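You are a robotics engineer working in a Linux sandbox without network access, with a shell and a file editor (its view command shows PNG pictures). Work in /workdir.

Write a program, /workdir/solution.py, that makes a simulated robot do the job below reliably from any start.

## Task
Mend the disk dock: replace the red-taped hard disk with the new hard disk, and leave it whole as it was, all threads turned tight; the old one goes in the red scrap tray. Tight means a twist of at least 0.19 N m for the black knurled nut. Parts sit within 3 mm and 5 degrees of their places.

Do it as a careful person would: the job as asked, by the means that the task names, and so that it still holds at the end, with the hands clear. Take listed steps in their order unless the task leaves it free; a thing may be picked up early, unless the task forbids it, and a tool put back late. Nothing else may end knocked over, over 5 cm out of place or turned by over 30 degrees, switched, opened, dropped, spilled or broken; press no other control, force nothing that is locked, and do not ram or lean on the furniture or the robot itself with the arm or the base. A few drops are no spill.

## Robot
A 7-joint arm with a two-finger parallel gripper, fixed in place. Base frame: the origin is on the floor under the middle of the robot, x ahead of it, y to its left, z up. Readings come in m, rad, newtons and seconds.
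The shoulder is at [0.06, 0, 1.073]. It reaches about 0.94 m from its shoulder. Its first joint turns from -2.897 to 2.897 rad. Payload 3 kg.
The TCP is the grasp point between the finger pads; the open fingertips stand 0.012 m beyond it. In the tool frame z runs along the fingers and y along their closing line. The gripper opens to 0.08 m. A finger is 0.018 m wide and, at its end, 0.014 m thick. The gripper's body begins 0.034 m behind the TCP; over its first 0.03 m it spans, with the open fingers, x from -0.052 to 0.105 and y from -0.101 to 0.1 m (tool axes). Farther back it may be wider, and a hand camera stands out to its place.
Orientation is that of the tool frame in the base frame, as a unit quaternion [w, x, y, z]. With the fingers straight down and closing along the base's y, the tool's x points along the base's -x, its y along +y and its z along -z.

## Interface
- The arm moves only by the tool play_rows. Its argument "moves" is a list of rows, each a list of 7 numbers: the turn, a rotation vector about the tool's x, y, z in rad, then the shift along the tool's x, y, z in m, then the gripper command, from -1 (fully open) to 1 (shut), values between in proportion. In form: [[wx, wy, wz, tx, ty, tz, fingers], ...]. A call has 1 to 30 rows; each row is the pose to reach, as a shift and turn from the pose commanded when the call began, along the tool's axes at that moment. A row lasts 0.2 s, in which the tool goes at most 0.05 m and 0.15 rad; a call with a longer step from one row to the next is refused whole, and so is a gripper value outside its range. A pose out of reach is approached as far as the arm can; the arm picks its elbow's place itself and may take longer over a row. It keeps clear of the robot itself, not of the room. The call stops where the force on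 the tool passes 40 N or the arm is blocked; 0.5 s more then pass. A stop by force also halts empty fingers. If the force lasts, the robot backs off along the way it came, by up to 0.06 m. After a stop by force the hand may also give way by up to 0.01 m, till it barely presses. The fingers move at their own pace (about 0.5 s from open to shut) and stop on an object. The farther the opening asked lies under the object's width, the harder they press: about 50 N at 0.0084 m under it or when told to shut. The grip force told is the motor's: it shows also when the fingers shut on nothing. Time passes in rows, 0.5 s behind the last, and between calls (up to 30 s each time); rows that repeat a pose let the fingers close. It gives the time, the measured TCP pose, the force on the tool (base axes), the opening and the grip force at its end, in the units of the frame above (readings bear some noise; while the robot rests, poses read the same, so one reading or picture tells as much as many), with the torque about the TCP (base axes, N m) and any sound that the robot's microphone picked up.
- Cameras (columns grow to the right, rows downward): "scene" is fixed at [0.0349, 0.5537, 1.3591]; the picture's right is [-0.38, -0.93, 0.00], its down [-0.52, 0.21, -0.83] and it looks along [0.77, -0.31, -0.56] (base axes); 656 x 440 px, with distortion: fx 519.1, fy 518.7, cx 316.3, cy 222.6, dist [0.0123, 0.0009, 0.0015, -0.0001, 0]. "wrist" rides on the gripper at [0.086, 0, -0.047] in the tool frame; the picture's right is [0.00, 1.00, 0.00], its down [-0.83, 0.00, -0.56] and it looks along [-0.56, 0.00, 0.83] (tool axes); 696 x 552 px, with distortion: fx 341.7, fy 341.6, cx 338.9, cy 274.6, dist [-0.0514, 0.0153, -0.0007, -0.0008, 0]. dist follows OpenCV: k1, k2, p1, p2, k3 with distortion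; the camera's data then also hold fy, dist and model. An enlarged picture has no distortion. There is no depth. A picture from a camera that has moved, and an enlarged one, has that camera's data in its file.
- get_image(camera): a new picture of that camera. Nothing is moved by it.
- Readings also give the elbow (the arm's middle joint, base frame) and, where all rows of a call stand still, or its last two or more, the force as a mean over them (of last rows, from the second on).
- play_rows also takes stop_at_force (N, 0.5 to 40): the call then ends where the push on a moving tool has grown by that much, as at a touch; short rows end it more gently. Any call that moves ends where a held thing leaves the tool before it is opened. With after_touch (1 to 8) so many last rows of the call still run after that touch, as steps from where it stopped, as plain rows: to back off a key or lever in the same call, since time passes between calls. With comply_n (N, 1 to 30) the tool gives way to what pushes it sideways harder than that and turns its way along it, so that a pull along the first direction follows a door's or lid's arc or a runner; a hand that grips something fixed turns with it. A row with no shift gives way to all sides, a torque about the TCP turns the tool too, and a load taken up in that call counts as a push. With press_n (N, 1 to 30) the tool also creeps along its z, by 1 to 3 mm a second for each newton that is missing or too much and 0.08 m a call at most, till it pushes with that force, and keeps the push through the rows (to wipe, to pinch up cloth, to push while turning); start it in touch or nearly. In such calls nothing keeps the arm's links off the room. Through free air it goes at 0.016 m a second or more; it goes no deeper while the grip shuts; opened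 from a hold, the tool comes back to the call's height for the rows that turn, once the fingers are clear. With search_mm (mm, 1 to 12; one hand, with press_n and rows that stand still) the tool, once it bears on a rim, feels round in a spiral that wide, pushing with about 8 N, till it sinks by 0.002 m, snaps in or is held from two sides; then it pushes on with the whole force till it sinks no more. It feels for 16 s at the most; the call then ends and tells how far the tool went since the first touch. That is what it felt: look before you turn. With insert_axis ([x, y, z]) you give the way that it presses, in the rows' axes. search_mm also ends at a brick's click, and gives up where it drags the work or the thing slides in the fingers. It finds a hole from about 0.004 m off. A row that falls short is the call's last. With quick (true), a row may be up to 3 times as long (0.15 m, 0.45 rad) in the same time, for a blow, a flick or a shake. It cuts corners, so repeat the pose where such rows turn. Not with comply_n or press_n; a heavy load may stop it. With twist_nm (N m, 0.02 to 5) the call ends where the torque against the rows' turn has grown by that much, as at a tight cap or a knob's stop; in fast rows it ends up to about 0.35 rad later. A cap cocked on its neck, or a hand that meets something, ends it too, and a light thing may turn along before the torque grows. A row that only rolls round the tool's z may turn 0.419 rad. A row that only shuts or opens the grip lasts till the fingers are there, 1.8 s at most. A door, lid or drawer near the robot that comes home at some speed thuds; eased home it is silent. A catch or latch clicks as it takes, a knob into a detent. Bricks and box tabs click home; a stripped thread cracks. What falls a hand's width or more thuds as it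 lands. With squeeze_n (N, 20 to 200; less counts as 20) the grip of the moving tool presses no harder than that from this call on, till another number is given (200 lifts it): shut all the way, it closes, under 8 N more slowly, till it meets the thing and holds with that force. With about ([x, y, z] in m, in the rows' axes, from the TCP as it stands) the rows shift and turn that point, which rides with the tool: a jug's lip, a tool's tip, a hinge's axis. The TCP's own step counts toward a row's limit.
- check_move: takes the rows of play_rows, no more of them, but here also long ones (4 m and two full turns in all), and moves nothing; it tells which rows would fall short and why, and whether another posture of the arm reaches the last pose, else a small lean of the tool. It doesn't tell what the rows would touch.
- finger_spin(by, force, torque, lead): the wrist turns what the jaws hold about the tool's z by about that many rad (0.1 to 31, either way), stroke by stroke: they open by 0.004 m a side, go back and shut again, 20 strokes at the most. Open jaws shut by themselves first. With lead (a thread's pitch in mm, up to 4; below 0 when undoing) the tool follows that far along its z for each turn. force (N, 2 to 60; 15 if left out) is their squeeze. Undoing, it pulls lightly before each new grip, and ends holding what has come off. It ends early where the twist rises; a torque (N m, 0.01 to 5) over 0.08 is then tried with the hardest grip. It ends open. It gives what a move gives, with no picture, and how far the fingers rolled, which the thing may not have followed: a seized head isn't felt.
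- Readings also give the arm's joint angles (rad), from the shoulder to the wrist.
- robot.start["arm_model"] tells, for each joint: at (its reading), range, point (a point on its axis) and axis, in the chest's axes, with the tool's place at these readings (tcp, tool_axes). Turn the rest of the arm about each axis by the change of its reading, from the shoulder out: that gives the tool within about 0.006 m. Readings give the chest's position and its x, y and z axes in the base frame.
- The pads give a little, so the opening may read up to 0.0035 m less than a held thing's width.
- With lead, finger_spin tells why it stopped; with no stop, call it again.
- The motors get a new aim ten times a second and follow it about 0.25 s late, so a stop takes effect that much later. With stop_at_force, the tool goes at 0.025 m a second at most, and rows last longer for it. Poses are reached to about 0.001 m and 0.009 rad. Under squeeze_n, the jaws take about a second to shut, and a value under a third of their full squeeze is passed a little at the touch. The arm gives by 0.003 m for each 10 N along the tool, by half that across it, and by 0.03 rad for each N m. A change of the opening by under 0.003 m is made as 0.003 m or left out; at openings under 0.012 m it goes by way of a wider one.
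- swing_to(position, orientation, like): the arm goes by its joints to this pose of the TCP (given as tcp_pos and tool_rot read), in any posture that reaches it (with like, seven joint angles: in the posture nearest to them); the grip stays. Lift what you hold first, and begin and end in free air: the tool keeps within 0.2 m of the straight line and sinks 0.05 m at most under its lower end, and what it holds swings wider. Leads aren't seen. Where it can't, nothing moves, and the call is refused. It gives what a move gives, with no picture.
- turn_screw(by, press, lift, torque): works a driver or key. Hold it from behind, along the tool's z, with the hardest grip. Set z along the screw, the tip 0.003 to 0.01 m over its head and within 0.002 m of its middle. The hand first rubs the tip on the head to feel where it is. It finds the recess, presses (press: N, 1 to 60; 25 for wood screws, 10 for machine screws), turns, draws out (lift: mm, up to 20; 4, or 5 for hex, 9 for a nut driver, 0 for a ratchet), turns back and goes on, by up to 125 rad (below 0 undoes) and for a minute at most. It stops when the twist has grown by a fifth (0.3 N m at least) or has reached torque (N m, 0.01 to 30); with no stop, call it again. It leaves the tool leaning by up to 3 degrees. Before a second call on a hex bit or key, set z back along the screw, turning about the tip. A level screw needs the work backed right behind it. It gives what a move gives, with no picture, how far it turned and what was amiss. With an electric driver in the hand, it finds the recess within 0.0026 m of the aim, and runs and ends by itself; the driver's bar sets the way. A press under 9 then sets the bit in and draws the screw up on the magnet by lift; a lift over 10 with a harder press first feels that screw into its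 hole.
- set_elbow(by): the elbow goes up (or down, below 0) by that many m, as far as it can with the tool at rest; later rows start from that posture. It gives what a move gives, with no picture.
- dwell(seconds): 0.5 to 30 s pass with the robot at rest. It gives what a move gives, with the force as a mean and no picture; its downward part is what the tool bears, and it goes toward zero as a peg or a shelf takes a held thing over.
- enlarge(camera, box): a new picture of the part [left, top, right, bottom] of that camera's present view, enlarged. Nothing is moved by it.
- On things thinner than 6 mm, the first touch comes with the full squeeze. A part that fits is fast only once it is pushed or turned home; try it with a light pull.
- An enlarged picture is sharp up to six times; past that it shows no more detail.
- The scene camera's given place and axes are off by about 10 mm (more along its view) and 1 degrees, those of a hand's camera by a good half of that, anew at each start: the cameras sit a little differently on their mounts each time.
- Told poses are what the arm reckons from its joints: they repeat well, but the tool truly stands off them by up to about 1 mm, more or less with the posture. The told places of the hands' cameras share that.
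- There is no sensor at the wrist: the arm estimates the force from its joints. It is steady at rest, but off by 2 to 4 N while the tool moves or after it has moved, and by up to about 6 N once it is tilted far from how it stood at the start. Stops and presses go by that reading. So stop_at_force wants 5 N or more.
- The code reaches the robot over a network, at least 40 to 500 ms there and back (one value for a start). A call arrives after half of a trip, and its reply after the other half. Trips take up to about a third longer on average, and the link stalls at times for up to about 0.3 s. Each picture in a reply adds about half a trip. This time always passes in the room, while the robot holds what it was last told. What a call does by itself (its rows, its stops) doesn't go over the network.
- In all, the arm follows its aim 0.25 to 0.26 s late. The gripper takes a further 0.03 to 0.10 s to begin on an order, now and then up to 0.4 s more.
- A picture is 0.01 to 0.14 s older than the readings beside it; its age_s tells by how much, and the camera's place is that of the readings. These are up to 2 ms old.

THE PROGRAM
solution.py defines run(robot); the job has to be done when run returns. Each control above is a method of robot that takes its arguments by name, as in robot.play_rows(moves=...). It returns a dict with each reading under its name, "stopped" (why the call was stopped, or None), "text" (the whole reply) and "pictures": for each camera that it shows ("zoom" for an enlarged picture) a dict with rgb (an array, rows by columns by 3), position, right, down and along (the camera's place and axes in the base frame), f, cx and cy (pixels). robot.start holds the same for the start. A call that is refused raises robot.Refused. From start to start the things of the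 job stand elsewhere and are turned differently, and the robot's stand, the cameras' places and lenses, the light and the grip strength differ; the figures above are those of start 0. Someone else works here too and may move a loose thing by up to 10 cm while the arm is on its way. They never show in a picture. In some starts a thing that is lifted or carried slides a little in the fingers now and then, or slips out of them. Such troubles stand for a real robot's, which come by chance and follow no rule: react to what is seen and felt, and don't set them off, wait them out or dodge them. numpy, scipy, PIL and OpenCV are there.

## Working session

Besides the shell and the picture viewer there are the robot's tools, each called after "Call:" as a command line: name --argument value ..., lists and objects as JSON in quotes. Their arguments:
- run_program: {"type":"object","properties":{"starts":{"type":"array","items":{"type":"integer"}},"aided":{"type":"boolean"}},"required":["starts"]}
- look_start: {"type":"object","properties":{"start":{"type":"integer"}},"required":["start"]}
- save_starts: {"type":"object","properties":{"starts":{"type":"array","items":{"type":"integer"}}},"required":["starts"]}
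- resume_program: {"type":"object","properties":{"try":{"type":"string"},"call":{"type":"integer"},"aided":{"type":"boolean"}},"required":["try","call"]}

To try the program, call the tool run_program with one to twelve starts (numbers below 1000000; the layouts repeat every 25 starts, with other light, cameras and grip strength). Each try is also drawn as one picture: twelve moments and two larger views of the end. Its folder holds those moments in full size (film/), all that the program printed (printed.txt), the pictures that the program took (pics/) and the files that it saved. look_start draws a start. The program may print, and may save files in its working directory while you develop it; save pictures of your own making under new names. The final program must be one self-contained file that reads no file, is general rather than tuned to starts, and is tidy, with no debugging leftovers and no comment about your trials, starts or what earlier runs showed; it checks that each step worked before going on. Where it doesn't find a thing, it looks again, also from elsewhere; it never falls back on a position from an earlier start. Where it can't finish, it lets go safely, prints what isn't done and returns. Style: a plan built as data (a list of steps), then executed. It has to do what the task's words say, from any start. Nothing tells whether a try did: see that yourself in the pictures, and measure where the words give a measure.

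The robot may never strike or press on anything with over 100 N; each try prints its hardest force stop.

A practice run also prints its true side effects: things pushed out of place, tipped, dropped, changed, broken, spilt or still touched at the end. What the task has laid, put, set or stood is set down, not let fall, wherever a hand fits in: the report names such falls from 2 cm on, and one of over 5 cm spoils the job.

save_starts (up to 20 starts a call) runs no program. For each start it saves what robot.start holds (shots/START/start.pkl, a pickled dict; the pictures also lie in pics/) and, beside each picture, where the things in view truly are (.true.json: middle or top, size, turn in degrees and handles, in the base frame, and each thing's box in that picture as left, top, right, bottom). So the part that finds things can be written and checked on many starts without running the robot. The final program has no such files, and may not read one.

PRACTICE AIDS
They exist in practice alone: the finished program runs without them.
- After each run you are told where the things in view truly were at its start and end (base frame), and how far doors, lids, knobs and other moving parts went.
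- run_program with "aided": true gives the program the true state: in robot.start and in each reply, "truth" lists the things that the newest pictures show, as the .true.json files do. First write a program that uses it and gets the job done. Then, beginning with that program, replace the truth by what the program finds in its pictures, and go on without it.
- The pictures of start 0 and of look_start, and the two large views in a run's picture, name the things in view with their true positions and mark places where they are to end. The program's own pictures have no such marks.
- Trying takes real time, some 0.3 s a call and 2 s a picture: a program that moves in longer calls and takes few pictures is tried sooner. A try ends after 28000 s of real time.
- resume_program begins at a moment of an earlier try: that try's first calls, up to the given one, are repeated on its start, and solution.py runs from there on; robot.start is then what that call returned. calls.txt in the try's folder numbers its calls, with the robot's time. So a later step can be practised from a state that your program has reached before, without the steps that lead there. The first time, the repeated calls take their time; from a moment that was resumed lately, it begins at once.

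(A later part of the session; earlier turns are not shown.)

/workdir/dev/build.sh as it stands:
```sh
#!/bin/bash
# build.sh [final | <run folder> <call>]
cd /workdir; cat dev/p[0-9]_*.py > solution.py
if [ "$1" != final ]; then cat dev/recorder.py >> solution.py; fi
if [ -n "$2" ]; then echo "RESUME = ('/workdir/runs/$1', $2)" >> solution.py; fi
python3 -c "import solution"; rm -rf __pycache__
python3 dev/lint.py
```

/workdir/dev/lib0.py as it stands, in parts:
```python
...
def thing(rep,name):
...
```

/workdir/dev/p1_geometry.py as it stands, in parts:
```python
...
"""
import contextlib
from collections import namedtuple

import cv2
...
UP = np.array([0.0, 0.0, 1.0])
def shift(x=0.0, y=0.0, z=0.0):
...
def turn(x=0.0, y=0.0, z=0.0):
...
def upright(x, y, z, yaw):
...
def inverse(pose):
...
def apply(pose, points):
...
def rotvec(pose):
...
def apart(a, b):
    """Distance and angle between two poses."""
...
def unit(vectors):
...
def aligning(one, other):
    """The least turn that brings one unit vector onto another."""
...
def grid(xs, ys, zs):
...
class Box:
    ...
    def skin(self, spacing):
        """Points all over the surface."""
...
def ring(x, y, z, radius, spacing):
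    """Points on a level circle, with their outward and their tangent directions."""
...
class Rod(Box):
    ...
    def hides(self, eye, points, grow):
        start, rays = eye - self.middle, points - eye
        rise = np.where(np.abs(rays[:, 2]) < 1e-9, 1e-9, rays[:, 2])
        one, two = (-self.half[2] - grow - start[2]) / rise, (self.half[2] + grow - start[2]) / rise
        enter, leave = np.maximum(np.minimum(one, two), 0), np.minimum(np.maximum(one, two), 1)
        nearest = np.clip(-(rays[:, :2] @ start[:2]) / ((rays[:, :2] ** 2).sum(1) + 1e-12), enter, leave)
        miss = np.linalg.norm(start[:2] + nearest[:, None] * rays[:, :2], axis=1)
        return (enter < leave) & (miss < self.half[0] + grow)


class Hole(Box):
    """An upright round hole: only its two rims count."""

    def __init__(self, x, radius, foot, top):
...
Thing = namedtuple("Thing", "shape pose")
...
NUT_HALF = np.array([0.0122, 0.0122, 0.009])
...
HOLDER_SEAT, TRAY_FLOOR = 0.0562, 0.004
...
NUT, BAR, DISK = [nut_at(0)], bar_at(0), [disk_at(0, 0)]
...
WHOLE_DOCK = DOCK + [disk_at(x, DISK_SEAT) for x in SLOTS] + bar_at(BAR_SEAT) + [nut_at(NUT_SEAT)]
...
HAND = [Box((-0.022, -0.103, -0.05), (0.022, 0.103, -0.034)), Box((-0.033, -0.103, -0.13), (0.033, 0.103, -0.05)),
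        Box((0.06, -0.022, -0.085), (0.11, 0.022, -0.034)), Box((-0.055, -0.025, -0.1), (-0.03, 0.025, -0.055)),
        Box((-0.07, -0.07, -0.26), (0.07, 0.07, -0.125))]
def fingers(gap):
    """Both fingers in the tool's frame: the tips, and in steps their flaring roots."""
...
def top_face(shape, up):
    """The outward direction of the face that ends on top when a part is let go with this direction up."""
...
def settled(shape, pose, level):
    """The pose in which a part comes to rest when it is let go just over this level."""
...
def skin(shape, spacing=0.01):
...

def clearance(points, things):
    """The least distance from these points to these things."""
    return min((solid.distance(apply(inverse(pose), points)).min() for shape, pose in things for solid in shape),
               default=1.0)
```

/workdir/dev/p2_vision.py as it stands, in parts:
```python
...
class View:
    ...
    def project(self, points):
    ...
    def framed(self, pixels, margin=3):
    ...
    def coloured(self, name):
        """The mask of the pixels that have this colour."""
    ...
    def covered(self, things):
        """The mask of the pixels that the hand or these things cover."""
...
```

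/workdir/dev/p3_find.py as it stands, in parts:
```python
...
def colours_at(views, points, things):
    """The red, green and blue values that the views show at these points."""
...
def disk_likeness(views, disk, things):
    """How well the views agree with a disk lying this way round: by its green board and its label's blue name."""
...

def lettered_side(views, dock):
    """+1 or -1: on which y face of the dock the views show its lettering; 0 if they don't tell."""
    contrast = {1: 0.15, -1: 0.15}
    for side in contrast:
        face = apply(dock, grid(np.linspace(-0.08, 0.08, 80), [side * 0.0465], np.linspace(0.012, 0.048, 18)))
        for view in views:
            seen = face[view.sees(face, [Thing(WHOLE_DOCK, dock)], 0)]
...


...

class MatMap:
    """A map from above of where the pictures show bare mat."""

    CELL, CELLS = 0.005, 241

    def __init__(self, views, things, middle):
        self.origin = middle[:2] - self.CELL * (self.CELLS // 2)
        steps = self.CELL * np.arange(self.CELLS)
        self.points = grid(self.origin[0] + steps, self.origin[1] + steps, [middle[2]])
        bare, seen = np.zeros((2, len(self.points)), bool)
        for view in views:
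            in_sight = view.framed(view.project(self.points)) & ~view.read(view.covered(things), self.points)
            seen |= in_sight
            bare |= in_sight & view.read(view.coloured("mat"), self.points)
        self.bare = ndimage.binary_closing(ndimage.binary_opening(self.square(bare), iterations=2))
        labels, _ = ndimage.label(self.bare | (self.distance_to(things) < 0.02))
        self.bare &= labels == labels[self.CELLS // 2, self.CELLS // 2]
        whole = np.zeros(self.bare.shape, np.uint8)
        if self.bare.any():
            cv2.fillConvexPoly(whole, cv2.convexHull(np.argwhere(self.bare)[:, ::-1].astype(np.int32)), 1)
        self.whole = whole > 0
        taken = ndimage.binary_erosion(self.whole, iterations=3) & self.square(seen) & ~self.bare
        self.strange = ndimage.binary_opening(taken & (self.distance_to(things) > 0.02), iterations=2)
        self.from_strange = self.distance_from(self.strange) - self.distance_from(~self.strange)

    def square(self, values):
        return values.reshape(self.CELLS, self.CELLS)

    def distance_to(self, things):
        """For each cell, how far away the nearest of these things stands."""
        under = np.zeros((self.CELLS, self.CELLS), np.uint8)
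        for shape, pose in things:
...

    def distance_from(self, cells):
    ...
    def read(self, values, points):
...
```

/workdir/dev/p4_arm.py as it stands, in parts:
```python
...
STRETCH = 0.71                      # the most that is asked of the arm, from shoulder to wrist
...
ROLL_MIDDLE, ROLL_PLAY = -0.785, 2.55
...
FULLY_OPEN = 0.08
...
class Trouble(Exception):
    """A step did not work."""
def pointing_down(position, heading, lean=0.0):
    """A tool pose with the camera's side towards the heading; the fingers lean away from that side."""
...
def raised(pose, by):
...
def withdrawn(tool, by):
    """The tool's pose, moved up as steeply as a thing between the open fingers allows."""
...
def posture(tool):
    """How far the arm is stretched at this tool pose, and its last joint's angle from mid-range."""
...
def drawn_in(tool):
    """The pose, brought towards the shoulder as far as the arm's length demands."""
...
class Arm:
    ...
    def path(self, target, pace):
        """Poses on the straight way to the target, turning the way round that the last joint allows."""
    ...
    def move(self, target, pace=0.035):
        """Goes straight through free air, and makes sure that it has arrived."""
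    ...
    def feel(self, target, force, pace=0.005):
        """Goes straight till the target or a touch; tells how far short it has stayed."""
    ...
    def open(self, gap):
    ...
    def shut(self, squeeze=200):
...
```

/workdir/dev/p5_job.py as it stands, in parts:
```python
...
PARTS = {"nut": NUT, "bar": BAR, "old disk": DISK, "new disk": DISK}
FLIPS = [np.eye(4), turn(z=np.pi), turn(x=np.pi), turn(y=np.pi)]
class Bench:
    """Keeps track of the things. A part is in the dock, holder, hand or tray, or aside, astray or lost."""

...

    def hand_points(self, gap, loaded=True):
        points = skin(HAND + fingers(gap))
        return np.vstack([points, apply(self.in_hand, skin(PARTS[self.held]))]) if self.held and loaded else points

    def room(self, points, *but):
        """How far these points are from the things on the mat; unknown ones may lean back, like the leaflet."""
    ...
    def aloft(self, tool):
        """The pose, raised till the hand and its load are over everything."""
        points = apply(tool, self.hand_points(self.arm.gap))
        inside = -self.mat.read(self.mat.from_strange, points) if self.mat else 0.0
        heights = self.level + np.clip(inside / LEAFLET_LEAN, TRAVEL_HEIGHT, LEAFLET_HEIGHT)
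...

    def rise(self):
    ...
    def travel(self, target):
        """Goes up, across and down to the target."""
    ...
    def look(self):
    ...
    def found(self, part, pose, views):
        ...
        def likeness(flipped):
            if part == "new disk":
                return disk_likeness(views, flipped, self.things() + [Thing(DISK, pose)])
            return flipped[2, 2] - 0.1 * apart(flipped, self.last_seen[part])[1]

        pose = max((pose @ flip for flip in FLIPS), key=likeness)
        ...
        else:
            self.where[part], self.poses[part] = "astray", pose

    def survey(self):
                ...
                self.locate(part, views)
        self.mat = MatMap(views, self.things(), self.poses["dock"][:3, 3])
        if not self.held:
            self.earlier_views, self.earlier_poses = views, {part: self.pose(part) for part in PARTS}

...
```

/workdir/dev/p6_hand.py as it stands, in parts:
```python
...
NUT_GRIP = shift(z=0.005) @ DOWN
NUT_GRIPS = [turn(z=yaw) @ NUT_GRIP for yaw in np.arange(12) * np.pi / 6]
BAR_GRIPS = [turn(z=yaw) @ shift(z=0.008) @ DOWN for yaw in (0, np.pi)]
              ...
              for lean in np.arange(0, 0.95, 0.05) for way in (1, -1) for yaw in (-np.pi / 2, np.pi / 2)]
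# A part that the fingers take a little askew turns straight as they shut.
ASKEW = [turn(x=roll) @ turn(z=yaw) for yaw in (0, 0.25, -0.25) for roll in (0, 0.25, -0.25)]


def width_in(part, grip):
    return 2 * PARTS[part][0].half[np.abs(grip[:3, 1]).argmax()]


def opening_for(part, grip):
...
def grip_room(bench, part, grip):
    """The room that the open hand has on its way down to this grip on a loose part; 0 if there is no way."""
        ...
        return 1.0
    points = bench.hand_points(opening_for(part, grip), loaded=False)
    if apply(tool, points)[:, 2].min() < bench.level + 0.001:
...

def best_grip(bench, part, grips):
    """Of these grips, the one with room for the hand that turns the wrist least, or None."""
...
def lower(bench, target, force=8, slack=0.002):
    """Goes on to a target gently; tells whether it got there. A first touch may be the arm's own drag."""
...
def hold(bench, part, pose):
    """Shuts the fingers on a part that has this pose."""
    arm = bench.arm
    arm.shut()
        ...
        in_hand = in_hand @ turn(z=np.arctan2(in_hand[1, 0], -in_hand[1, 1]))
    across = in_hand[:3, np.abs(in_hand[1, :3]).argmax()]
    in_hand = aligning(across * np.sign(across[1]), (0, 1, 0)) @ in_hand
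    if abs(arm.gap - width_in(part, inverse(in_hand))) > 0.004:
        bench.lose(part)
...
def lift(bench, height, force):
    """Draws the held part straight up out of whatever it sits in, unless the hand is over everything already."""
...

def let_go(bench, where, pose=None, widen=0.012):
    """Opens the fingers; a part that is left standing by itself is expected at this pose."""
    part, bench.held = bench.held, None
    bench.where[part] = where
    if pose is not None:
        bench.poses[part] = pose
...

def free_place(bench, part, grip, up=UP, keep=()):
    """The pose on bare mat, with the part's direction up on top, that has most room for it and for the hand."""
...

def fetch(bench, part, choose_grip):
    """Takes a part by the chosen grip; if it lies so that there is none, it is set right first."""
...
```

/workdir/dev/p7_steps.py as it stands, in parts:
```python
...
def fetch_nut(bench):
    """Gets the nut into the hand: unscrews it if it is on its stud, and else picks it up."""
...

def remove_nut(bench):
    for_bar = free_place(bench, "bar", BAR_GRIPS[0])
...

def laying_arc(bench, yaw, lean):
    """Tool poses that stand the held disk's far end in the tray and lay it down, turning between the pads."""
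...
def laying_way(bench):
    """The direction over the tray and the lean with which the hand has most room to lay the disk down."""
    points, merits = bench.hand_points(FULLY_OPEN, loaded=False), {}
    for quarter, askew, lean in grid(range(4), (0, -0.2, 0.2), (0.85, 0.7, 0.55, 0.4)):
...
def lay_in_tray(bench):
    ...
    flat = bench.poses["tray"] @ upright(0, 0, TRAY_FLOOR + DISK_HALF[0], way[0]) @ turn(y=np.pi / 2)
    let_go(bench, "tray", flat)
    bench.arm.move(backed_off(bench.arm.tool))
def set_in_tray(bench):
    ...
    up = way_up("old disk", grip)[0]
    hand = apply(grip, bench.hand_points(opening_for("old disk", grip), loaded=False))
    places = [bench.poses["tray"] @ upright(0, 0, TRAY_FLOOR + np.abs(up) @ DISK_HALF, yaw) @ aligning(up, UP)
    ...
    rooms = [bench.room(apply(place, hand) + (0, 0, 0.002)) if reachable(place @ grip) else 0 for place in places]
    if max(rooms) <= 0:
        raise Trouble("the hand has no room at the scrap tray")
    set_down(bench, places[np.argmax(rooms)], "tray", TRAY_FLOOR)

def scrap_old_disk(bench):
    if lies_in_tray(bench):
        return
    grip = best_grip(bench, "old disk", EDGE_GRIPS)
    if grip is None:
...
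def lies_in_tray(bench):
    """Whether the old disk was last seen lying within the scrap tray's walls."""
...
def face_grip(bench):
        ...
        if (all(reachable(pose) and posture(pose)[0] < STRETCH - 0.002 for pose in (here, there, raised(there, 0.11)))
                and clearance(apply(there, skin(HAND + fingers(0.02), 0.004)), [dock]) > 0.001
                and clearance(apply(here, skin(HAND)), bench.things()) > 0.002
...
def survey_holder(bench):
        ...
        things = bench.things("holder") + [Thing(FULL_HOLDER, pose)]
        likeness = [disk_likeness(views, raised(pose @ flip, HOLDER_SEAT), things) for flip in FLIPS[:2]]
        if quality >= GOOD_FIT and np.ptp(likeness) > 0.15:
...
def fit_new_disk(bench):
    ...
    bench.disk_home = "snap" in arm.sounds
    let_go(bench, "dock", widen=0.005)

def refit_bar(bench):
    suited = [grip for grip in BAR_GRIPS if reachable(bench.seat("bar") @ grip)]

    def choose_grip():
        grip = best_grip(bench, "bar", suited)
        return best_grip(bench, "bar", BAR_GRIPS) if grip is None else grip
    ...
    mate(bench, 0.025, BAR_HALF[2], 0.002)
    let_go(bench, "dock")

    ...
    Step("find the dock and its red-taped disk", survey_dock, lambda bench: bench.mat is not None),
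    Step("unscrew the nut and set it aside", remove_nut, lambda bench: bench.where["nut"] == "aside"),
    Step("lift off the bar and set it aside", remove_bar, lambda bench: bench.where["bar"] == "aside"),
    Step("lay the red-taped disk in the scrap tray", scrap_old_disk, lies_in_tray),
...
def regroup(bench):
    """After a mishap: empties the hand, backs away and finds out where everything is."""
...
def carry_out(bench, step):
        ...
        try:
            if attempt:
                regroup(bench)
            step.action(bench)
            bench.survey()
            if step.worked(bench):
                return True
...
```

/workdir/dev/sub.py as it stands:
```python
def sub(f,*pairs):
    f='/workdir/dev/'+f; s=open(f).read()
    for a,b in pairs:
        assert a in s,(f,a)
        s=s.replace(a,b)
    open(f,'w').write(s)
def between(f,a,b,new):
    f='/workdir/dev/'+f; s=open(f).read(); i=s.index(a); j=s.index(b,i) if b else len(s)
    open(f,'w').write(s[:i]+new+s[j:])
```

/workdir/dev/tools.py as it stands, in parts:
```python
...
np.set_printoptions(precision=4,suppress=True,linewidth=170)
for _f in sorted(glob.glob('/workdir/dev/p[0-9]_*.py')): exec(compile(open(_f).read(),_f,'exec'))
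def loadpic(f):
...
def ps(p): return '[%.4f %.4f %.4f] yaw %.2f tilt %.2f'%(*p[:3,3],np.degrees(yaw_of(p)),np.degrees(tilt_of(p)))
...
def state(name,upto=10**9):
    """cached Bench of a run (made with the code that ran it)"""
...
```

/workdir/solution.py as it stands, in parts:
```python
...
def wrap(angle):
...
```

```bash
cd /workdir; cat > /tmp/e.py <<'E'
import sys; sys.path.insert(0,'/workdir/dev')
from sub import *
sub('p1_geometry.py',
('import contextlib\n','import contextlib\nimport functools\n'),
('''        return (enter < leave) & (miss < self.half[0] + grow)
''','''        return (enter < leave) & (miss < self.half[0] + grow)

    def distance(self, points):
        x, y, z = (points - self.middle).T
        return super().distance(self.middle + np.column_stack([np.hypot(x, y), 0 * y, z]))
'''),
('''def clearance(''','''@functools.lru_cache(maxsize=64)
def hand_skin(gap, spacing=0.01):
    return skin(HAND + fingers(gap), spacing)


def clearance('''))

between('p3_find.py','class MatMap','    def square','''class MatMap:
    """A map from above of the mat, and of the things on it that are not part of the job."""

    CELL, CELLS = 0.005, 241

    def __init__(self, middle):
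        self.origin = middle[:2] - self.CELL * (self.CELLS // 2)
        steps = self.CELL * np.arange(self.CELLS)
        self.points = grid(self.origin[0] + steps, self.origin[1] + steps, [middle[2]])
        self.ever_bare = self.whole = np.zeros((self.CELLS, self.CELLS), bool)
        self.from_strange = np.ones(self.whole.shape)

    def update(self, views, things):
        bare, seen = np.zeros((2, len(self.points)), bool)
        for view in views:
            in_sight = view.framed(view.project(self.points)) & ~view.read(view.covered(things), self.points)
            seen |= in_sight
            bare |= in_sight & view.read(view.coloured("mat"), self.points)
        bare = ndimage.binary_closing(ndimage.binary_opening(self.square(bare), iterations=2))
        known = self.distance_to(things) < 0.02
        labels, _ = ndimage.label(bare | known | self.ever_bare)
        self.ever_bare = self.ever_bare | (bare & (labels == labels[self.CELLS // 2, self.CELLS // 2]))
        if self.ever_bare.any():
            hull = cv2.convexHull(np.argwhere(self.ever_bare)[:, ::-1].astype(np.int32))
            self.whole = cv2.fillConvexPoly(np.zeros(bare.shape, np.uint8), hull, 1) > 0
        taken = ndimage.binary_erosion(self.whole, iterations=3) & self.square(seen) & ~bare
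        strange = ndimage.binary_opening(taken & ~known, iterations=2)
        self.from_strange = self.distance_from(strange) - self.distance_from(~strange)

''')
sub('p3_find.py',('''def lettered_side(''','''def nut_likeness(views, nut, things):
    """How well the views agree with the nut lying this way round: only its underside has a dark hole."""
    def darkness(z):
        middle, rim = (colours_at(views, apply(nut, ring(0, 0, z, radius, 1)[0]), things) for radius in (0.001, 0.006))
        return 0.75 - (middle.mean() + 1) / (rim.mean() + 1) if middle.size and rim.size else 0.0

    return darkness(-NUT_HALF[2] - 0.0001) - darkness(NUT_HALF[2] + 0.0001)


def lettered_side('''))

sub('p5_job.py',
('''A part is in the dock, holder, hand or tray, or aside, astray or lost."""''','''A part is in the dock, the holder or the hand, or it is loose or lost."""'''),
('''    def hand_points(self, gap, loaded=True):
        points = skin(HAND + fingers(gap))
        return np.vstack([points, apply(self.in_hand, skin(PARTS[self.held]))]) if self.held and loaded else points

''',''),
('''        points = apply(tool, self.hand_points(self.arm.gap))
''','''        load = [apply(self.in_hand, skin(PARTS[self.held]))] if self.held else []
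        points = apply(tool, np.vstack([hand_skin(self.arm.gap)] + load))
'''),
('''            if part == "new disk":
                return disk_likeness(views, flipped, self.things() + [Thing(DISK, pose)])
            return flipped[2, 2] - 0.1 * apart(flipped, self.last_seen[part])[1]
''','''            things = self.things() + [Thing(PARTS[part], pose)]
            if part in ("new disk", "nut"):
                return (nut_likeness if part == "nut" else disk_likeness)(views, flipped, things) + 0.01 * flipped[2, 2]
            return flipped[2, 2] - 0.1 * apart(flipped, self.last_seen[part])[1]
'''),
('"astray", pose','"loose", pose'),
('''        self.mat = MatMap(views, self.things(), self.poses["dock"][:3, 3])
''','''        self.mat = self.mat or MatMap(self.poses["dock"][:3, 3])
        self.mat.update(views, self.things())
'''))

sub('p6_hand.py',
('''# A part that the fingers take a little askew turns straight as they shut.
ASKEW = [turn(x=roll) @ turn(z=yaw) for yaw in (0, 0.25, -0.25) for roll in (0, 0.25, -0.25)]
''',''),
('''    return 2 * PARTS[part][0].half[np.abs(grip[:3, 1]).argmax()]''','''    return round(np.ptp(PARTS[part][0].corners @ grip[:3, 1]), 4)'''),
('''bench.hand_points(opening_for(part, grip), loaded=False)''','''hand_skin(opening_for(part, grip))'''),
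('''    """Shuts the fingers on a part that has this pose."""
''','''    """Shuts the fingers on a part that has this pose; one that lies askew may turn straight between them."""
    def misfit(option):
        return abs(arm.gap - width_in(part, inverse(option)))

'''),
('''    across = in_hand[:3, np.abs(in_hand[1, :3]).argmax()]
    in_hand = aligning(across * np.sign(across[1]), (0, 1, 0)) @ in_hand
    if abs(arm.gap - width_in(part, inverse(in_hand))) > 0.004:''','''    turns = [aligning(axis, (0, np.copysign(1, axis[1]), 0)) for axis in in_hand[:3, :3].T]
    options = [(0.004 * np.linalg.norm(rotvec(way)), way @ in_hand) for way in turns] + [(0.002, in_hand)]
    in_hand = min(options, key=lambda pair: pair[0] + misfit(pair[1]))[1]
    if misfit(in_hand) > 0.004:'''),
('''def let_go(bench, where, pose=None, widen=0.012):
    """Opens the fingers; a part that is left standing by itself is expected at this pose."""
    part, bench.held = bench.held, None
    bench.where[part] = where
''','''def let_go(bench, pose=None, widen=0.012):
    """Opens the fingers; the part is left loose at this pose, or else in the dock."""
    part, bench.held = bench.held, None
    bench.where[part] = "dock" if pose is None else "loose"
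'''))
between('p6_hand.py','def free_place','def fetch(','''def free_place(bench, part, grips, up=UP, keep=None):
    """The pose on the mat, with the part's direction up on top, that has most room for it and these grips, or None."""
    mat, half, lying = bench.mat, PARTS[part][0].half, aligning(up, UP)
    things = bench.things(part) if keep is None else keep
    tall = [thing for thing in things if apply(thing.pose, skin(thing.shape, 1))[:, 2].max() > bench.level + 0.04]
    from_tall = np.minimum(mat.distance_to(tall), mat.from_strange)
    from_any = np.minimum(from_tall, mat.distance_to(things))
    from_edge = np.minimum(from_any, mat.distance_from(~mat.ever_bare))
    hand = np.vstack([apply(lying @ grip, hand_skin(opening_for(part, grip), 0.03)) for grip in grips])
    heights = hand[:, 2] + np.abs(up) @ half
    needs = [(from_edge, apply(lying, skin(PARTS[part][:1], 0.03))), (from_tall, hand[heights < 0.135]),
             (from_any, hand[heights < max(0.04, heights.min() + 0.01)])]
    needs = [(room, np.unique(np.round(points * (1, 1, 0), 3), axis=0)) for room, points in needs]
    places = mat.square(np.arange(len(mat.points)))[::2, ::2][from_edge[::2, ::2] > half.min()]
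    places = mat.points[places] + (0, 0, np.abs(up) @ half)
    dock = bench.poses["dock"][:3, 3]
    places = places[mat.read(mat.from_strange, (places + dock) / 2) > 0.03]
    handy = (0.1 * np.minimum(mat.read(mat.distance_from(~mat.whole), places), 0.12)
             - 0.04 * np.linalg.norm(places - dock, axis=1))
    options = [(-np.inf, None)]
    for yaw in np.linspace(0, 2 * np.pi, 36, endpoint=False):
        rooms = [mat.read(room, places[:, None] + apply(turn(z=yaw), points)).min(1) for room, points in needs]
        least = np.minimum.reduce(rooms)
        merit = np.minimum(least, 0.03) + 0.15 * np.minimum(rooms[0], 0.06) + handy
        for index in sorted(np.flatnonzero(least > 0.006), key=lambda index: -merit[index]):
            pose = upright(*places[index], yaw) @ lying
            stretches, rolls = np.transpose([posture(pose @ grip) for grip in grips])
            if stretches.max() < STRETCH - 0.015 and np.abs(rolls).max() < ROLL_PLAY - 0.4:
                options.append((merit[index] - 0.002 * abs(rolls[0] - 0.4), pose))
                break
    return max(options, key=lambda pair: pair[0])[1]


def set_down(bench, places, floor=0.0):
    """Sets the held part down by touch, at the first of these places that is not None."""
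    def over(height):
        return raised(place @ inverse(bench.in_hand), height)

    part, place = bench.held, next((place for place in places if place is not None), None)
    if place is None:
        raise Trouble(f"there is no room to set the {part} down")
    bench.travel(drawn_in(bench.aloft(over(0))))
    lower(bench, over(0.03), slack=0.004)
    bench.look()
    lower(bench, over(0.004), 6)
    if bench.arm.feel(over(-0.001), 6, 0.001) > 0.004:
        bench.look()
        if bench.pose(part)[2, 3] > place[2, 3] + 0.008:
            raise Trouble(f"something is under the {part}")
    let_go(bench, settled(PARTS[part], bench.pose(part), bench.level + floor))
    bench.arm.move(withdrawn(bench.arm.tool, 0.04))


@functools.lru_cache
def any_grips(part):
    """Grips on a part from all sides, each with a merit for how firmly it holds."""
    solid, grips = PARTS[part][0], []
    pad = grid((-0.006, 0, 0.006), [0], (-0.004, 0.0, 0.004, 0.008, 0.011))
    for closing in [way * axis for axis in np.eye(3)[solid.half < 0.037] for way in (1, -1)]:
        length = np.diag(solid.half)[np.argmax(solid.half * (closing == 0))]
        for angle, share, depth in grid(np.arange(48) * np.pi / 24, np.arange(-3, 4) * 0.29, (0.008, 0.004, 0, -0.002)):
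            grip = aligning((0, 1, 0), closing) @ turn(y=angle)
            surface = np.min((solid.half + share * length * np.sign(grip[:3, 2])) / (np.abs(grip[:3, 2]) + 1e-9))
            grip[:3, 3] = share * length - (surface - depth) * grip[:3, 2]
            bite = np.mean(solid.distance(apply(grip, pad)) < 0)
            if bite > 0.35:
                grips.append((0.6 * bite - 3 * np.linalg.norm(grip[:3, 3]), grip))
    return grips


def suited(part, grip, ups):
    """For which of these directions up a grip comes from above and keeps the hand off the bench."""
    lowest = (apply(grip, hand_skin(opening_for(part, grip), 1.0)) @ ups.T).min(0)
    return (ups @ grip[:3, 2] < -0.55) & (lowest + np.abs(ups) @ PARTS[part][0].half > 0.001)


def way_up(part, grip):
    """The direction of a part that is best turned up to set it down from this grip, and how far from right that is."""
    half = PARTS[part][0].half
    ups = np.vstack([np.eye(3), -np.eye(3), -LEANS @ grip[:3, :3].T])
    ups = ups[suited(part, grip, ups)]
    options = [(np.inf, UP)]
    for up in ups:
        top = top_face(PARTS[part], up)
        if np.abs(up) @ half < min(np.abs(top) @ half + 0.01, 0.06):
            wrong = {"old disk": 0.5 - 0.5 * abs(top[0]), "bar": 1 - abs(top[2])}.get(part, 1 - top[2])
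            options.append((2 * wrong + np.linalg.norm(up - top), up))
    return min(options, key=lambda pair: pair[0])[::-1]


def righting_grips(part, up):
    """The grips on a part that lies with this direction up, those first from which it can best be set right."""
    options = [(merit - 0.3 * grip[:3, 2] @ up - way_up(part, grip)[1], grip)
               for merit, grip in any_grips(part) if grip[:3, 2] @ up < -0.55]
    return [grip for merit, grip in sorted(options, key=lambda pair: -pair[0]) if merit > -np.inf]


def levelled(pose, grip, yaw):
    """A grip on a part at this pose, with the fingers' closing line made level and then turned."""
    tool = pose @ grip
    pivot = shift(*apply(tool, (0, 0, 0.006)))
    twist = turn(z=yaw) @ aligning(tool[:3, 1], unit(tool[:3, 1] * (1, 1, 0)))
    return inverse(pose) @ pivot @ twist @ inverse(pivot) @ tool


def take_anyhow(bench, part):
    """Takes a part that lies awkwardly, squarely if the hand has room for that, and else askew."""
    pose = bench.pose(part)
    square = righting_grips(part, pose[2, :3])
    grips = (grip if yaw is None else levelled(pose, grip, yaw)
             for yaw in (None, 0, 0.25, -0.25, 0.5, -0.5) for grip in square)
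    grip = next((grip for grip in grips if grip_room(bench, part, grip) > 0.0015), None)
    if grip is None:
        raise Trouble(f"the {part} lies where the hand cannot take it")
    take(bench, part, grip)
    lift(bench, 0.03, 15)
    bench.rise()
    bench.look()


def put_aside(bench):
    """Sets the held part down on the mat: right way up if its grip allows, else with room for the next grip."""
    part, grip = bench.held, inverse(bench.in_hand)
    up, wrong = way_up(part, grip)
    top = top_face(PARTS[part], up)
    following = [aligning(top, up) @ later for later in (righting_grips(part, top) if wrong >= 2 else [])
                 if suited(part, later, top)]
    set_down(bench, (free_place(bench, part, grips, up) for grips in ([grip] + following[:1], [grip])))


''')
sub('p6_hand.py',('''

def width_in(''','''LEANS = np.array([turn(*angles)[:3, 2] for angles in grid((0, -0.5, 0.5), np.arange(-9, 10) / 10, [0])])


def width_in('''))

between('p7_steps.py','def remove_nut','def laying_arc','''def lies_ready(bench, part, grips):
    """Whether a part lies on the mat, right way up, where the hand can take it again."""
    on_mat = part in bench.poses and bench.pose(part)[2, 3] < bench.level + PARTS[part][0].half[2] + 0.002
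    return on_mat and best_grip(bench, part, grips) is not None


def nut_is_aside(bench):
    return lies_ready(bench, "nut", NUT_GRIPS) and free_place(bench, "bar", BAR_GRIPS[:1]) is not None


def bar_is_aside(bench):
    return lies_ready(bench, "bar", BAR_GRIPS)


def remove_nut(bench):
    fetch_nut(bench)
    for_bar = free_place(bench, "bar", BAR_GRIPS[:1])
    kept_free = [] if for_bar is None else [Thing(BAR, for_bar), Thing(fingers(0.07)[::4], for_bar @ BAR_GRIPS[0])]
    set_down(bench, (free_place(bench, "nut", [NUT_GRIP], keep=keep) for keep in (kept_free, [])))


def remove_bar(bench):
    fetch(bench, "bar", lambda: best_grip(bench, "bar", BAR_GRIPS))
    lift(bench, 0.026, 12)
    put_aside(bench)


''')
sub('p6_hand.py',('up=UP, keep=None):','up=UP, keep=()):'),('bench.things(part) if keep is None else keep','bench.things(part) + list(keep)'))
sub('p7_steps.py',
('bench.hand_points(FULLY_OPEN, loaded=False)','hand_skin(FULLY_OPEN)'),
('let_go(bench, "tray", flat)','let_go(bench, flat)'),
('bench.hand_points(opening_for("old disk", grip), loaded=False)','hand_skin(opening_for("old disk", grip))'),
('''    if max(rooms) <= 0:
        raise Trouble("the hand has no room at the scrap tray")
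    set_down(bench, places[np.argmax(rooms)], "tray", TRAY_FLOOR)''','''    set_down(bench, [places[np.argmax(rooms)] if max(rooms) > 0 else None], TRAY_FLOOR)'''),
('''    if lies_in_tray(bench):
        return
    grip''','''    grip'''),
('skin(HAND + fingers(0.02), 0.004)','hand_skin(0.02, 0.004)'),
('let_go(bench, "dock", widen=0.005)','let_go(bench, widen=0.005)'),
('let_go(bench, "dock")','let_go(bench)'),
('''    suited = [grip for grip in BAR_GRIPS''','''    fitting = [grip for grip in BAR_GRIPS'''),
('best_grip(bench, "bar", suited)','best_grip(bench, "bar", fitting)'),
('''            if attempt:
                regroup(bench)
''','''            if attempt:
                regroup(bench)
                if step.worked(bench):
                    return True
'''))
E
python3 /tmp/e.py; dev/build.sh
cat > /tmp/a.py <<'E'
exec(open('/workdir/dev/tools.py').read())
import time
class Stop(Exception): pass
def take(bench,part,grip):
    pr('  grip',grip[:3,3],'tool z',(bench.pose(part)@grip)[2,:3],'room',round(grip_room(bench,part,grip),4),'up',way_up(part,grip),'w',width_in(part,grip)); bench.held=part; bench.in_hand=inverse(grip); bench.poses.pop(part); bench.where[part]='hand'; raise Stop
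def set_down(bench,places,floor=0):
    pl=list(places); pr('  places',[None if p is None else ps(p) for p in pl]); p=next(p for p in pl if p is not None); part=bench.held; bench.held=None; bench.where[part]='loose'; bench.poses[part]=settled(PARTS[part],p,bench.level)
for n,c,part in ((3,10**9,'nut'),(4,10**9,'bar'),(9,10**9,'bar'),(4,57,'nut'),(4,89,'nut'),(4,127,'nut'),(0,10**9,'nut')):
    b=state(f'023_start{n}',c); b.mat.ever_bare=b.mat.bare; pr(n,c,part)
    if part=='nut':
        l=[nut_likeness(b.close,b.pose(part)@f,b.things()) for f in FLIPS[::2]]; pr('  likeness',l); b.poses[part]=b.pose(part)@FLIPS[2*np.argmax(l)]
    for k in range(4):
        t=time.time()
        try: take_anyhow(b,part)
        except Stop: pass
        except Trouble as e: pr(e,time.time()-t); break
        put_aside(b); pr('  t',round(time.time()-t,1))
        if best_grip(b,part,NUT_GRIPS if part=='nut' else BAR_GRIPS) is not None or (part=='bar' and abs(b.pose(part)[2,2])>.9): break
E
python3 /tmp/a.py
```

```text
unused ['bar_is_aside', 'nut_is_aside']
3 1000000000 nut
  likeness [np.float32(-0.6954119), np.float32(0.6954119)]
the nut lies where the hand cannot take it 39.848440170288086
4 1000000000 bar
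  grip [-0.0008 -0.0041  0.0043] tool z [ 0.1274  0.     -0.9919] room 0.0055 up (array([0., 0., 1.]), inf) w 0.0289
  places ['[0.4211 0.3846 0.7460] yaw -30.00 tilt 0.00', '[0.4811 0.3346 0.7460] yaw -60.00 tilt 0.00']
  t 2.9
9 1000000000 bar
  grip [ 0.0965 -0.0041  0.0044] tool z [-0.1318 -0.     -0.9913] room 0.0081 up (array([0., 0., 1.]), inf) w 0.0287
  places [None, '[0.7448 0.1910 0.7451] yaw -110.00 tilt 0.00']
  t 3.5
4 57 nut
  likeness [np.float32(0.08275926), np.float32(-0.08275926)]
  grip [ 0.0122  0.     -0.0036] tool z [-0.3827  0.     -0.9239] room 0.0019 up (array([1., 0., 0.]), np.float64(2.0)) w 0.0244
  places ['[0.6611 0.1446 0.7522] yaw 170.00 tilt 90.00', '[0.4811 0.3946 0.7522] yaw -150.00 tilt 90.00']
  t 9.6
  grip [ 0.0048 -0.      0.0035] tool z [-0.3827  0.     -0.9239] room 0.0082 up (array([0.2745, 0.    , 0.9616]), np.float64(0.27720196492693666)) w 0.0244
  places ['[0.4811 0.3546 0.7520] yaw -160.00 tilt 15.93', '[0.4811 0.3546 0.7520] yaw -160.00 tilt 15.93']
  t 2.2
4 89 nut
  likeness [np.float32(0.30792817), np.float32(-0.3079281)]
  grip [ 0.0141 -0.      0.0009] tool z [ 0.2588 -0.     -0.9659] room 0.0024 up (array([ 0.7236, -0.    ,  0.6902]), np.float64(0.7871155058980402)) w 0.0244
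  places ['[0.6311 0.2447 0.7550] yaw -130.00 tilt 46.35', '[0.6311 0.2447 0.7550] yaw -130.00 tilt 46.35']
  t 5.9
4 127 nut
  likeness [np.float32(0.08552879), np.float32(-0.08552885)]
  grip [ 0.0141 -0.      0.0009] tool z [ 0.2588  0.     -0.9659] room 0.0024 up (array([ 0.7236, -0.    ,  0.6902]), np.float64(0.7871155058980402)) w 0.0244
  places ['[0.4610 0.4145 0.7550] yaw -140.00 tilt 46.35', '[0.4610 0.4145 0.7550] yaw -140.00 tilt 46.35']
  t 3.5
0 1000000000 nut
  likeness [np.float32(-0.69231474), np.float32(0.69231474)]
  grip [ 0.     -0.0002 -0.009 ] tool z [-0.3827  0.     -0.9239] room 0.0062 up (array([ 0.    , -0.9616, -0.2745]), np.float64(2.2772019649269364)) w 0.0244
  places ['[0.4288 0.4017 0.7544] yaw -140.00 tilt 105.93', '[0.6088 0.2617 0.7544] yaw -70.00 tilt 105.93']
  t 3.1
  grip [ 0.     -0.0048  0.0035] tool z [-0.3827 -0.     -0.9239] room 0.0082 up (array([ 0.    , -0.2745,  0.9616]), np.float64(0.27720196492693666)) w 0.0244
  places ['[0.6088 0.2517 0.7522] yaw -70.00 tilt 15.93', '[0.6088 0.2517 0.7522] yaw -70.00 tilt 15.93']
  t 2.2
```

```bash
cd /workdir; cat > /tmp/e.py <<'E'
import sys; sys.path.insert(0,'/workdir/dev')
from sub import *
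sub('p6_hand.py',
('''    ups = np.vstack([np.eye(3), -np.eye(3), -LEANS @ grip[:3, :3].T])
    ups = ups[suited(part, grip, ups)]
    options = [(np.inf, UP)]
    for up in ups:
''','''    leaning = -LEANS @ grip[:3, :3].T
    ups = np.vstack([np.eye(3), -np.eye(3), leaning, unit(leaning * (half < half.max()))])
    options = [(np.inf, UP)]
    for up in ups[suited(part, grip, ups)]:
'''),
('def righting_grips(part, up):','def righting_grips(part, up, like):'),
('''    options = [(merit - 0.3 * grip[:3, 2] @ up - way_up(part, grip)[1], grip)''','''    options = [(merit - 0.3 * grip[:3, 2] @ up + 0.01 * grip[:3, 0] @ like[:3, 0] - way_up(part, grip)[1], grip)'''),
('righting_grips(part, pose[2, :3])','righting_grips(part, pose[2, :3], inverse(pose) @ bench.arm.tool)'),
('''    """Sets the held part down on the mat: right way up if its grip allows, else with room for the next grip."""''',
'''    """Sets the held part down on the mat, as nearly right way up as its grip allows, with room for the next grip."""'''),
('''    up, wrong = way_up(part, grip)
''','''    up = way_up(part, grip)[0]
'''),
('''for later in (righting_grips(part, top) if wrong >= 2 else [])
                 if suited(part, later, top)]''','''for later in righting_grips(part, top, grip) if suited(part, later, top)]'''))
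sub('p7_steps.py',('lambda bench: bench.where["nut"] == "aside"','nut_is_aside'),('lambda bench: bench.where["bar"] == "aside"','bar_is_aside'))
E
python3 /tmp/e.py; dev/build.sh; grep 'TRUE black knurled' runs/023_start3/log.txt | tail -1
cat > /tmp/b.py <<'E'
exec(open('/workdir/dev/tools.py').read())
b=state('023_start3'); part='nut'; pose=b.pose(part); D=b.poses['dock']
pr(apply(inverse(D),pose[:3,3]))
for S in (0.71,0.8):
  STRETCH=S; o=[]
  for yaw in (0,.25,-.25):
    for g in righting_grips(part,pose[2,:3],np.eye(4)):
        g=levelled(pose,g,yaw); r=grip_room(b,part,g)
        if r!=0: o.append((r,yaw,g))
  for r,yaw,g in sorted(o,key=lambda t:-t[0])[:4]:
    t=pose@g; pts=hand_skin(opening_for(part,g)); d=[b.room(apply(t,p[None])) for p in pts[::1]] 
    pr(round(r,4),yaw,(inverse(D)@t)[:3,3],(inverse(D)@t)[:3,2],(inverse(D)@t)[:3,1],posture(t),pts[np.argmin(d)])
E
python3 /tmp/b.py
```

```text
      TRUE black knurled nut [0.628, 0.439, 0.749] -10.0 180
[-0.0126  0.0595  0.009 ]
-0.0049 0 [-0.0132  0.063   0.018 ] [-0. -0. -1.] [-0.9834 -0.1814  0.    ] (np.float64(0.6411707573840105), np.float64(0.20914319346339294)) [ 0.09  -0.022 -0.085]
-0.0049 0 [-0.0145  0.0699  0.018 ] [-0. -0. -1.] [-0.9834 -0.1814  0.    ] (np.float64(0.6470310921144866), np.float64(0.2144515092913406)) [ 0.1   -0.022 -0.085]
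-0.0051 -0.25 [-0.0145  0.0699  0.018 ] [-0. -0. -1.] [-0.9977  0.0675  0.    ] (np.float64(0.6470310921147371), np.float64(0.46445150929015044)) [ 0.1     0.0044 -0.034 ]
-0.0053 -0.25 [-0.0139  0.0679  0.02  ] [-0.0088 -0.1302 -0.9914] [-0.9977  0.0675  0.    ] (np.float64(0.6696692983373133), np.float64(0.47729638521000295)) [ 0.06    0.0132 -0.0765]
-0.0049 0 [-0.0132  0.063   0.018 ] [-0. -0. -1.] [-0.9834 -0.1814  0.    ] (np.float64(0.6411707573840105), np.float64(0.20914319346339294)) [ 0.09  -0.022 -0.085]
-0.0049 0 [-0.0145  0.0699  0.018 ] [-0. -0. -1.] [-0.9834 -0.1814  0.    ] (np.float64(0.6470310921144866), np.float64(0.2144515092913406)) [ 0.1   -0.022 -0.085]
-0.0051 -0.25 [-0.0145  0.0699  0.018 ] [-0. -0. -1.] [-0.9977  0.0675  0.    ] (np.float64(0.6470310921147371), np.float64(0.46445150929015044)) [ 0.1     0.0044 -0.034 ]
-0.0053 -0.25 [-0.0139  0.0679  0.02  ] [-0.0088 -0.1302 -0.9914] [-0.9977  0.0675  0.    ] (np.float64(0.6696692983373133), np.float64(0.47729638521000295)) [ 0.06    0.0132 -0.0765]
```

```bash
cd /workdir
cat > /tmp/b.py <<'E'
exec(open('/workdir/dev/tools.py').read())
pad = grid((-0.006, 0, 0.006), [0], (-0.004, 0.0, 0.004, 0.008, 0.011))
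for label,shape in (('bar on',WHOLE_DOCK[:-1]),):
 for ny in (0.0585,0.063,0.068,0.075):
  nut=shift(-0.0126,ny,0.009); o=[]
  for head in (np.pi/2,-np.pi/2):
   for lean in np.arange(0,1.25,0.1):
    for dy,dz,_ in grid(np.arange(-0.002,0.022,0.002),np.arange(0.0,0.02,0.002),[0]):
        t=pointing_down(nut[:3,3]+(0,dy,dz),head,-lean*np.sign(head))
        bite=np.mean(NUT[0].distance(apply(inverse(nut)@t,pad))<0)
        if bite<0.15: continue
        pts=apply(t,hand_skin(0.04))
        if pts[:,2].min()<0.001: continue
        r=clearance(pts[pts[:,2]<0.14],[Thing(shape,np.eye(4))])
        if r>0.0: o.append((round(bite,2),round(r,4),round(head,1),round(lean,1),dy.round(3),dz.round(3),apply(inverse(t),nut[:3,3]).round(4).tolist()))
  pr(ny,len(o),*[tuple(map(str,x)) for x in sorted(o,reverse=True)[:4]],sep='\n  ')
E
python3 /tmp/b.py
```

```text
0.0585
  0
0.063
  0
0.068
  0
0.075
  8
  ('0.27', '0.003', '1.6', '0.0', '0.018', '0.008', '[-0.018, 0.0, 0.008]')
  ('0.27', '0.003', '1.6', '0.0', '0.018', '0.006', '[-0.018, 0.0, 0.006]')
  ('0.27', '0.001', '1.6', '0.0', '0.016', '0.008', '[-0.016, 0.0, 0.008]')
  ('0.27', '0.001', '1.6', '0.0', '0.016', '0.006', '[-0.016, 0.0, 0.006]')
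```

```bash
cd /workdir; sed -i 's/head,-lean\*np.sign(head)/head,lean*np.sign(head)/; s/if bite<0.15: continue/if bite<0.15 or abs(apply(inverse(t),nut[:3,3])[0])>0.009: continue/' /tmp/b.py; python3 /tmp/b.py
```

```text
0.0585
  94
  ('0.73', '0.0003', '1.6', '0.4', '0.006', '0.008', '[-0.0024, 0.0, 0.0097]')
  ('0.67', '0.0023', '1.6', '0.4', '0.008', '0.008', '[-0.0043, 0.0, 0.0105]')
  ('0.67', '0.0022', '-1.6', '0.9', '0.008', '0.008', '[-0.0013, 0.0, 0.0112]')
  ('0.67', '0.0003', '1.6', '0.4', '0.006', '0.01', '[-0.0016, 0.0, 0.0115]')
0.063
  134
  ('0.73', '0.0048', '1.6', '0.4', '0.006', '0.008', '[-0.0024, 0.0, 0.0097]')
  ('0.73', '0.0028', '1.6', '0.4', '0.004', '0.008', '[-0.0006, 0.0, 0.0089]')
  ('0.73', '0.0023', '-1.6', '0.9', '0.004', '0.008', '[-0.0038, 0.0, 0.0081]')
  ('0.73', '0.0008', '1.6', '0.4', '0.002', '0.008', '[0.0013, 0.0, 0.0081]')
0.068
  189
  ('0.73', '0.0098', '1.6', '0.4', '0.006', '0.008', '[-0.0024, 0.0, 0.0097]')
  ('0.73', '0.0078', '1.6', '0.4', '0.004', '0.008', '[-0.0006, 0.0, 0.0089]')
  ('0.73', '0.0058', '1.6', '0.4', '0.002', '0.008', '[0.0013, 0.0, 0.0081]')
  ('0.73', '0.0038', '1.6', '0.4', '0.0', '0.008', '[0.0031, 0.0, 0.0074]')
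0.075
  251
  ('0.87', '0.001', '1.6', '0.2', '0.004', '0.006', '[-0.0027, 0.0, 0.0067]')
  ('0.8', '0.003', '1.6', '0.2', '0.006', '0.006', '[-0.0047, 0.0, 0.0071]')
  ('0.73', '0.0168', '1.6', '0.4', '0.006', '0.008', '[-0.0024, 0.0, 0.0097]')
  ('0.73', '0.0148', '1.6', '0.4', '0.004', '0.008', '[-0.0006, 0.0, 0.0089]')
```

```bash
cd /workdir; cat > /tmp/e.py <<'E'
import sys; sys.path.insert(0,'/workdir/dev')
from sub import *
sub('p6_hand.py',
('''    grips = (grip if yaw is None else levelled(pose, grip, yaw)
             for yaw in (None, 0, 0.25, -0.25, 0.5, -0.5) for grip in square)
''','''    x, y = (inverse(bench.poses["dock"]) @ pose)[:2, np.abs(pose[2, :3]).argmin()]
    grips = (grip if yaw is None else levelled(pose, grip, yaw)
             for yaw in (None, 0, -wrap(4 * np.arctan2(y, x)) / 4, 0.25, -0.25, 0.5, -0.5) for grip in square)
'''),
('squarely if the hand has room for that, and else askew."""','squarely if there is room, else in line with the dock, or askew."""'))
E
python3 /tmp/e.py; python3 /tmp/a.py 2>&1 | cut -c1-170 | head -20;  dev/build.sh; echo "DROPS=ALL;SEED=1" >> solution.py
```

```text
3 1000000000 nut
  likeness [np.float32(-0.6954119), np.float32(0.6954119)]
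the nut lies where the hand cannot take it 50.248939514160156
4 1000000000 bar
  grip [ 0.0008 -0.0041  0.0043] tool z [-0.1336  0.     -0.991 ] room 0.0082 up (array([ 0.    , -0.6936,  0.7203]), np.float64(0.7479038645154322)) w 0.0289
  places ['[0.4111 0.3846 0.7540] yaw -40.00 tilt 43.92', '[0.4111 0.3946 0.7540] yaw -30.00 tilt 43.92']
  t 2.8
9 1000000000 bar
  grip [ 0.0965 -0.0041  0.0044] tool z [-0.1318 -0.     -0.9913] room 0.0081 up (array([ 0.    , -0.6895,  0.7243]), np.float64(0.7425703981905041)) w 0.0287
  places ['[0.7948 0.1810 0.7531] yaw -140.00 tilt 43.59', '[0.7948 0.1810 0.7531] yaw -140.00 tilt 43.59']
  t 3.1
4 57 nut
  likeness [np.float32(0.08275926), np.float32(-0.08275926)]
  grip [ 0.0122  0.     -0.0036] tool z [-0.3827  0.     -0.9239] room 0.0019 up (array([1., 0., 0.]), np.float64(2.0)) w 0.0244
  places ['[0.6611 0.1446 0.7522] yaw 170.00 tilt 90.00', '[0.4811 0.3946 0.7522] yaw -150.00 tilt 90.00']
  t 9.9
  grip [ 0.0048 -0.      0.0035] tool z [-0.3827  0.     -0.9239] room 0.0082 up (array([0.2745, 0.    , 0.9616]), np.float64(0.27720196492693666)) w 0.0244
  places ['[0.4211 0.3846 0.7520] yaw -150.00 tilt 15.93', '[0.4811 0.3546 0.7520] yaw -160.00 tilt 15.93']
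  t 3.3
4 89 nut
```

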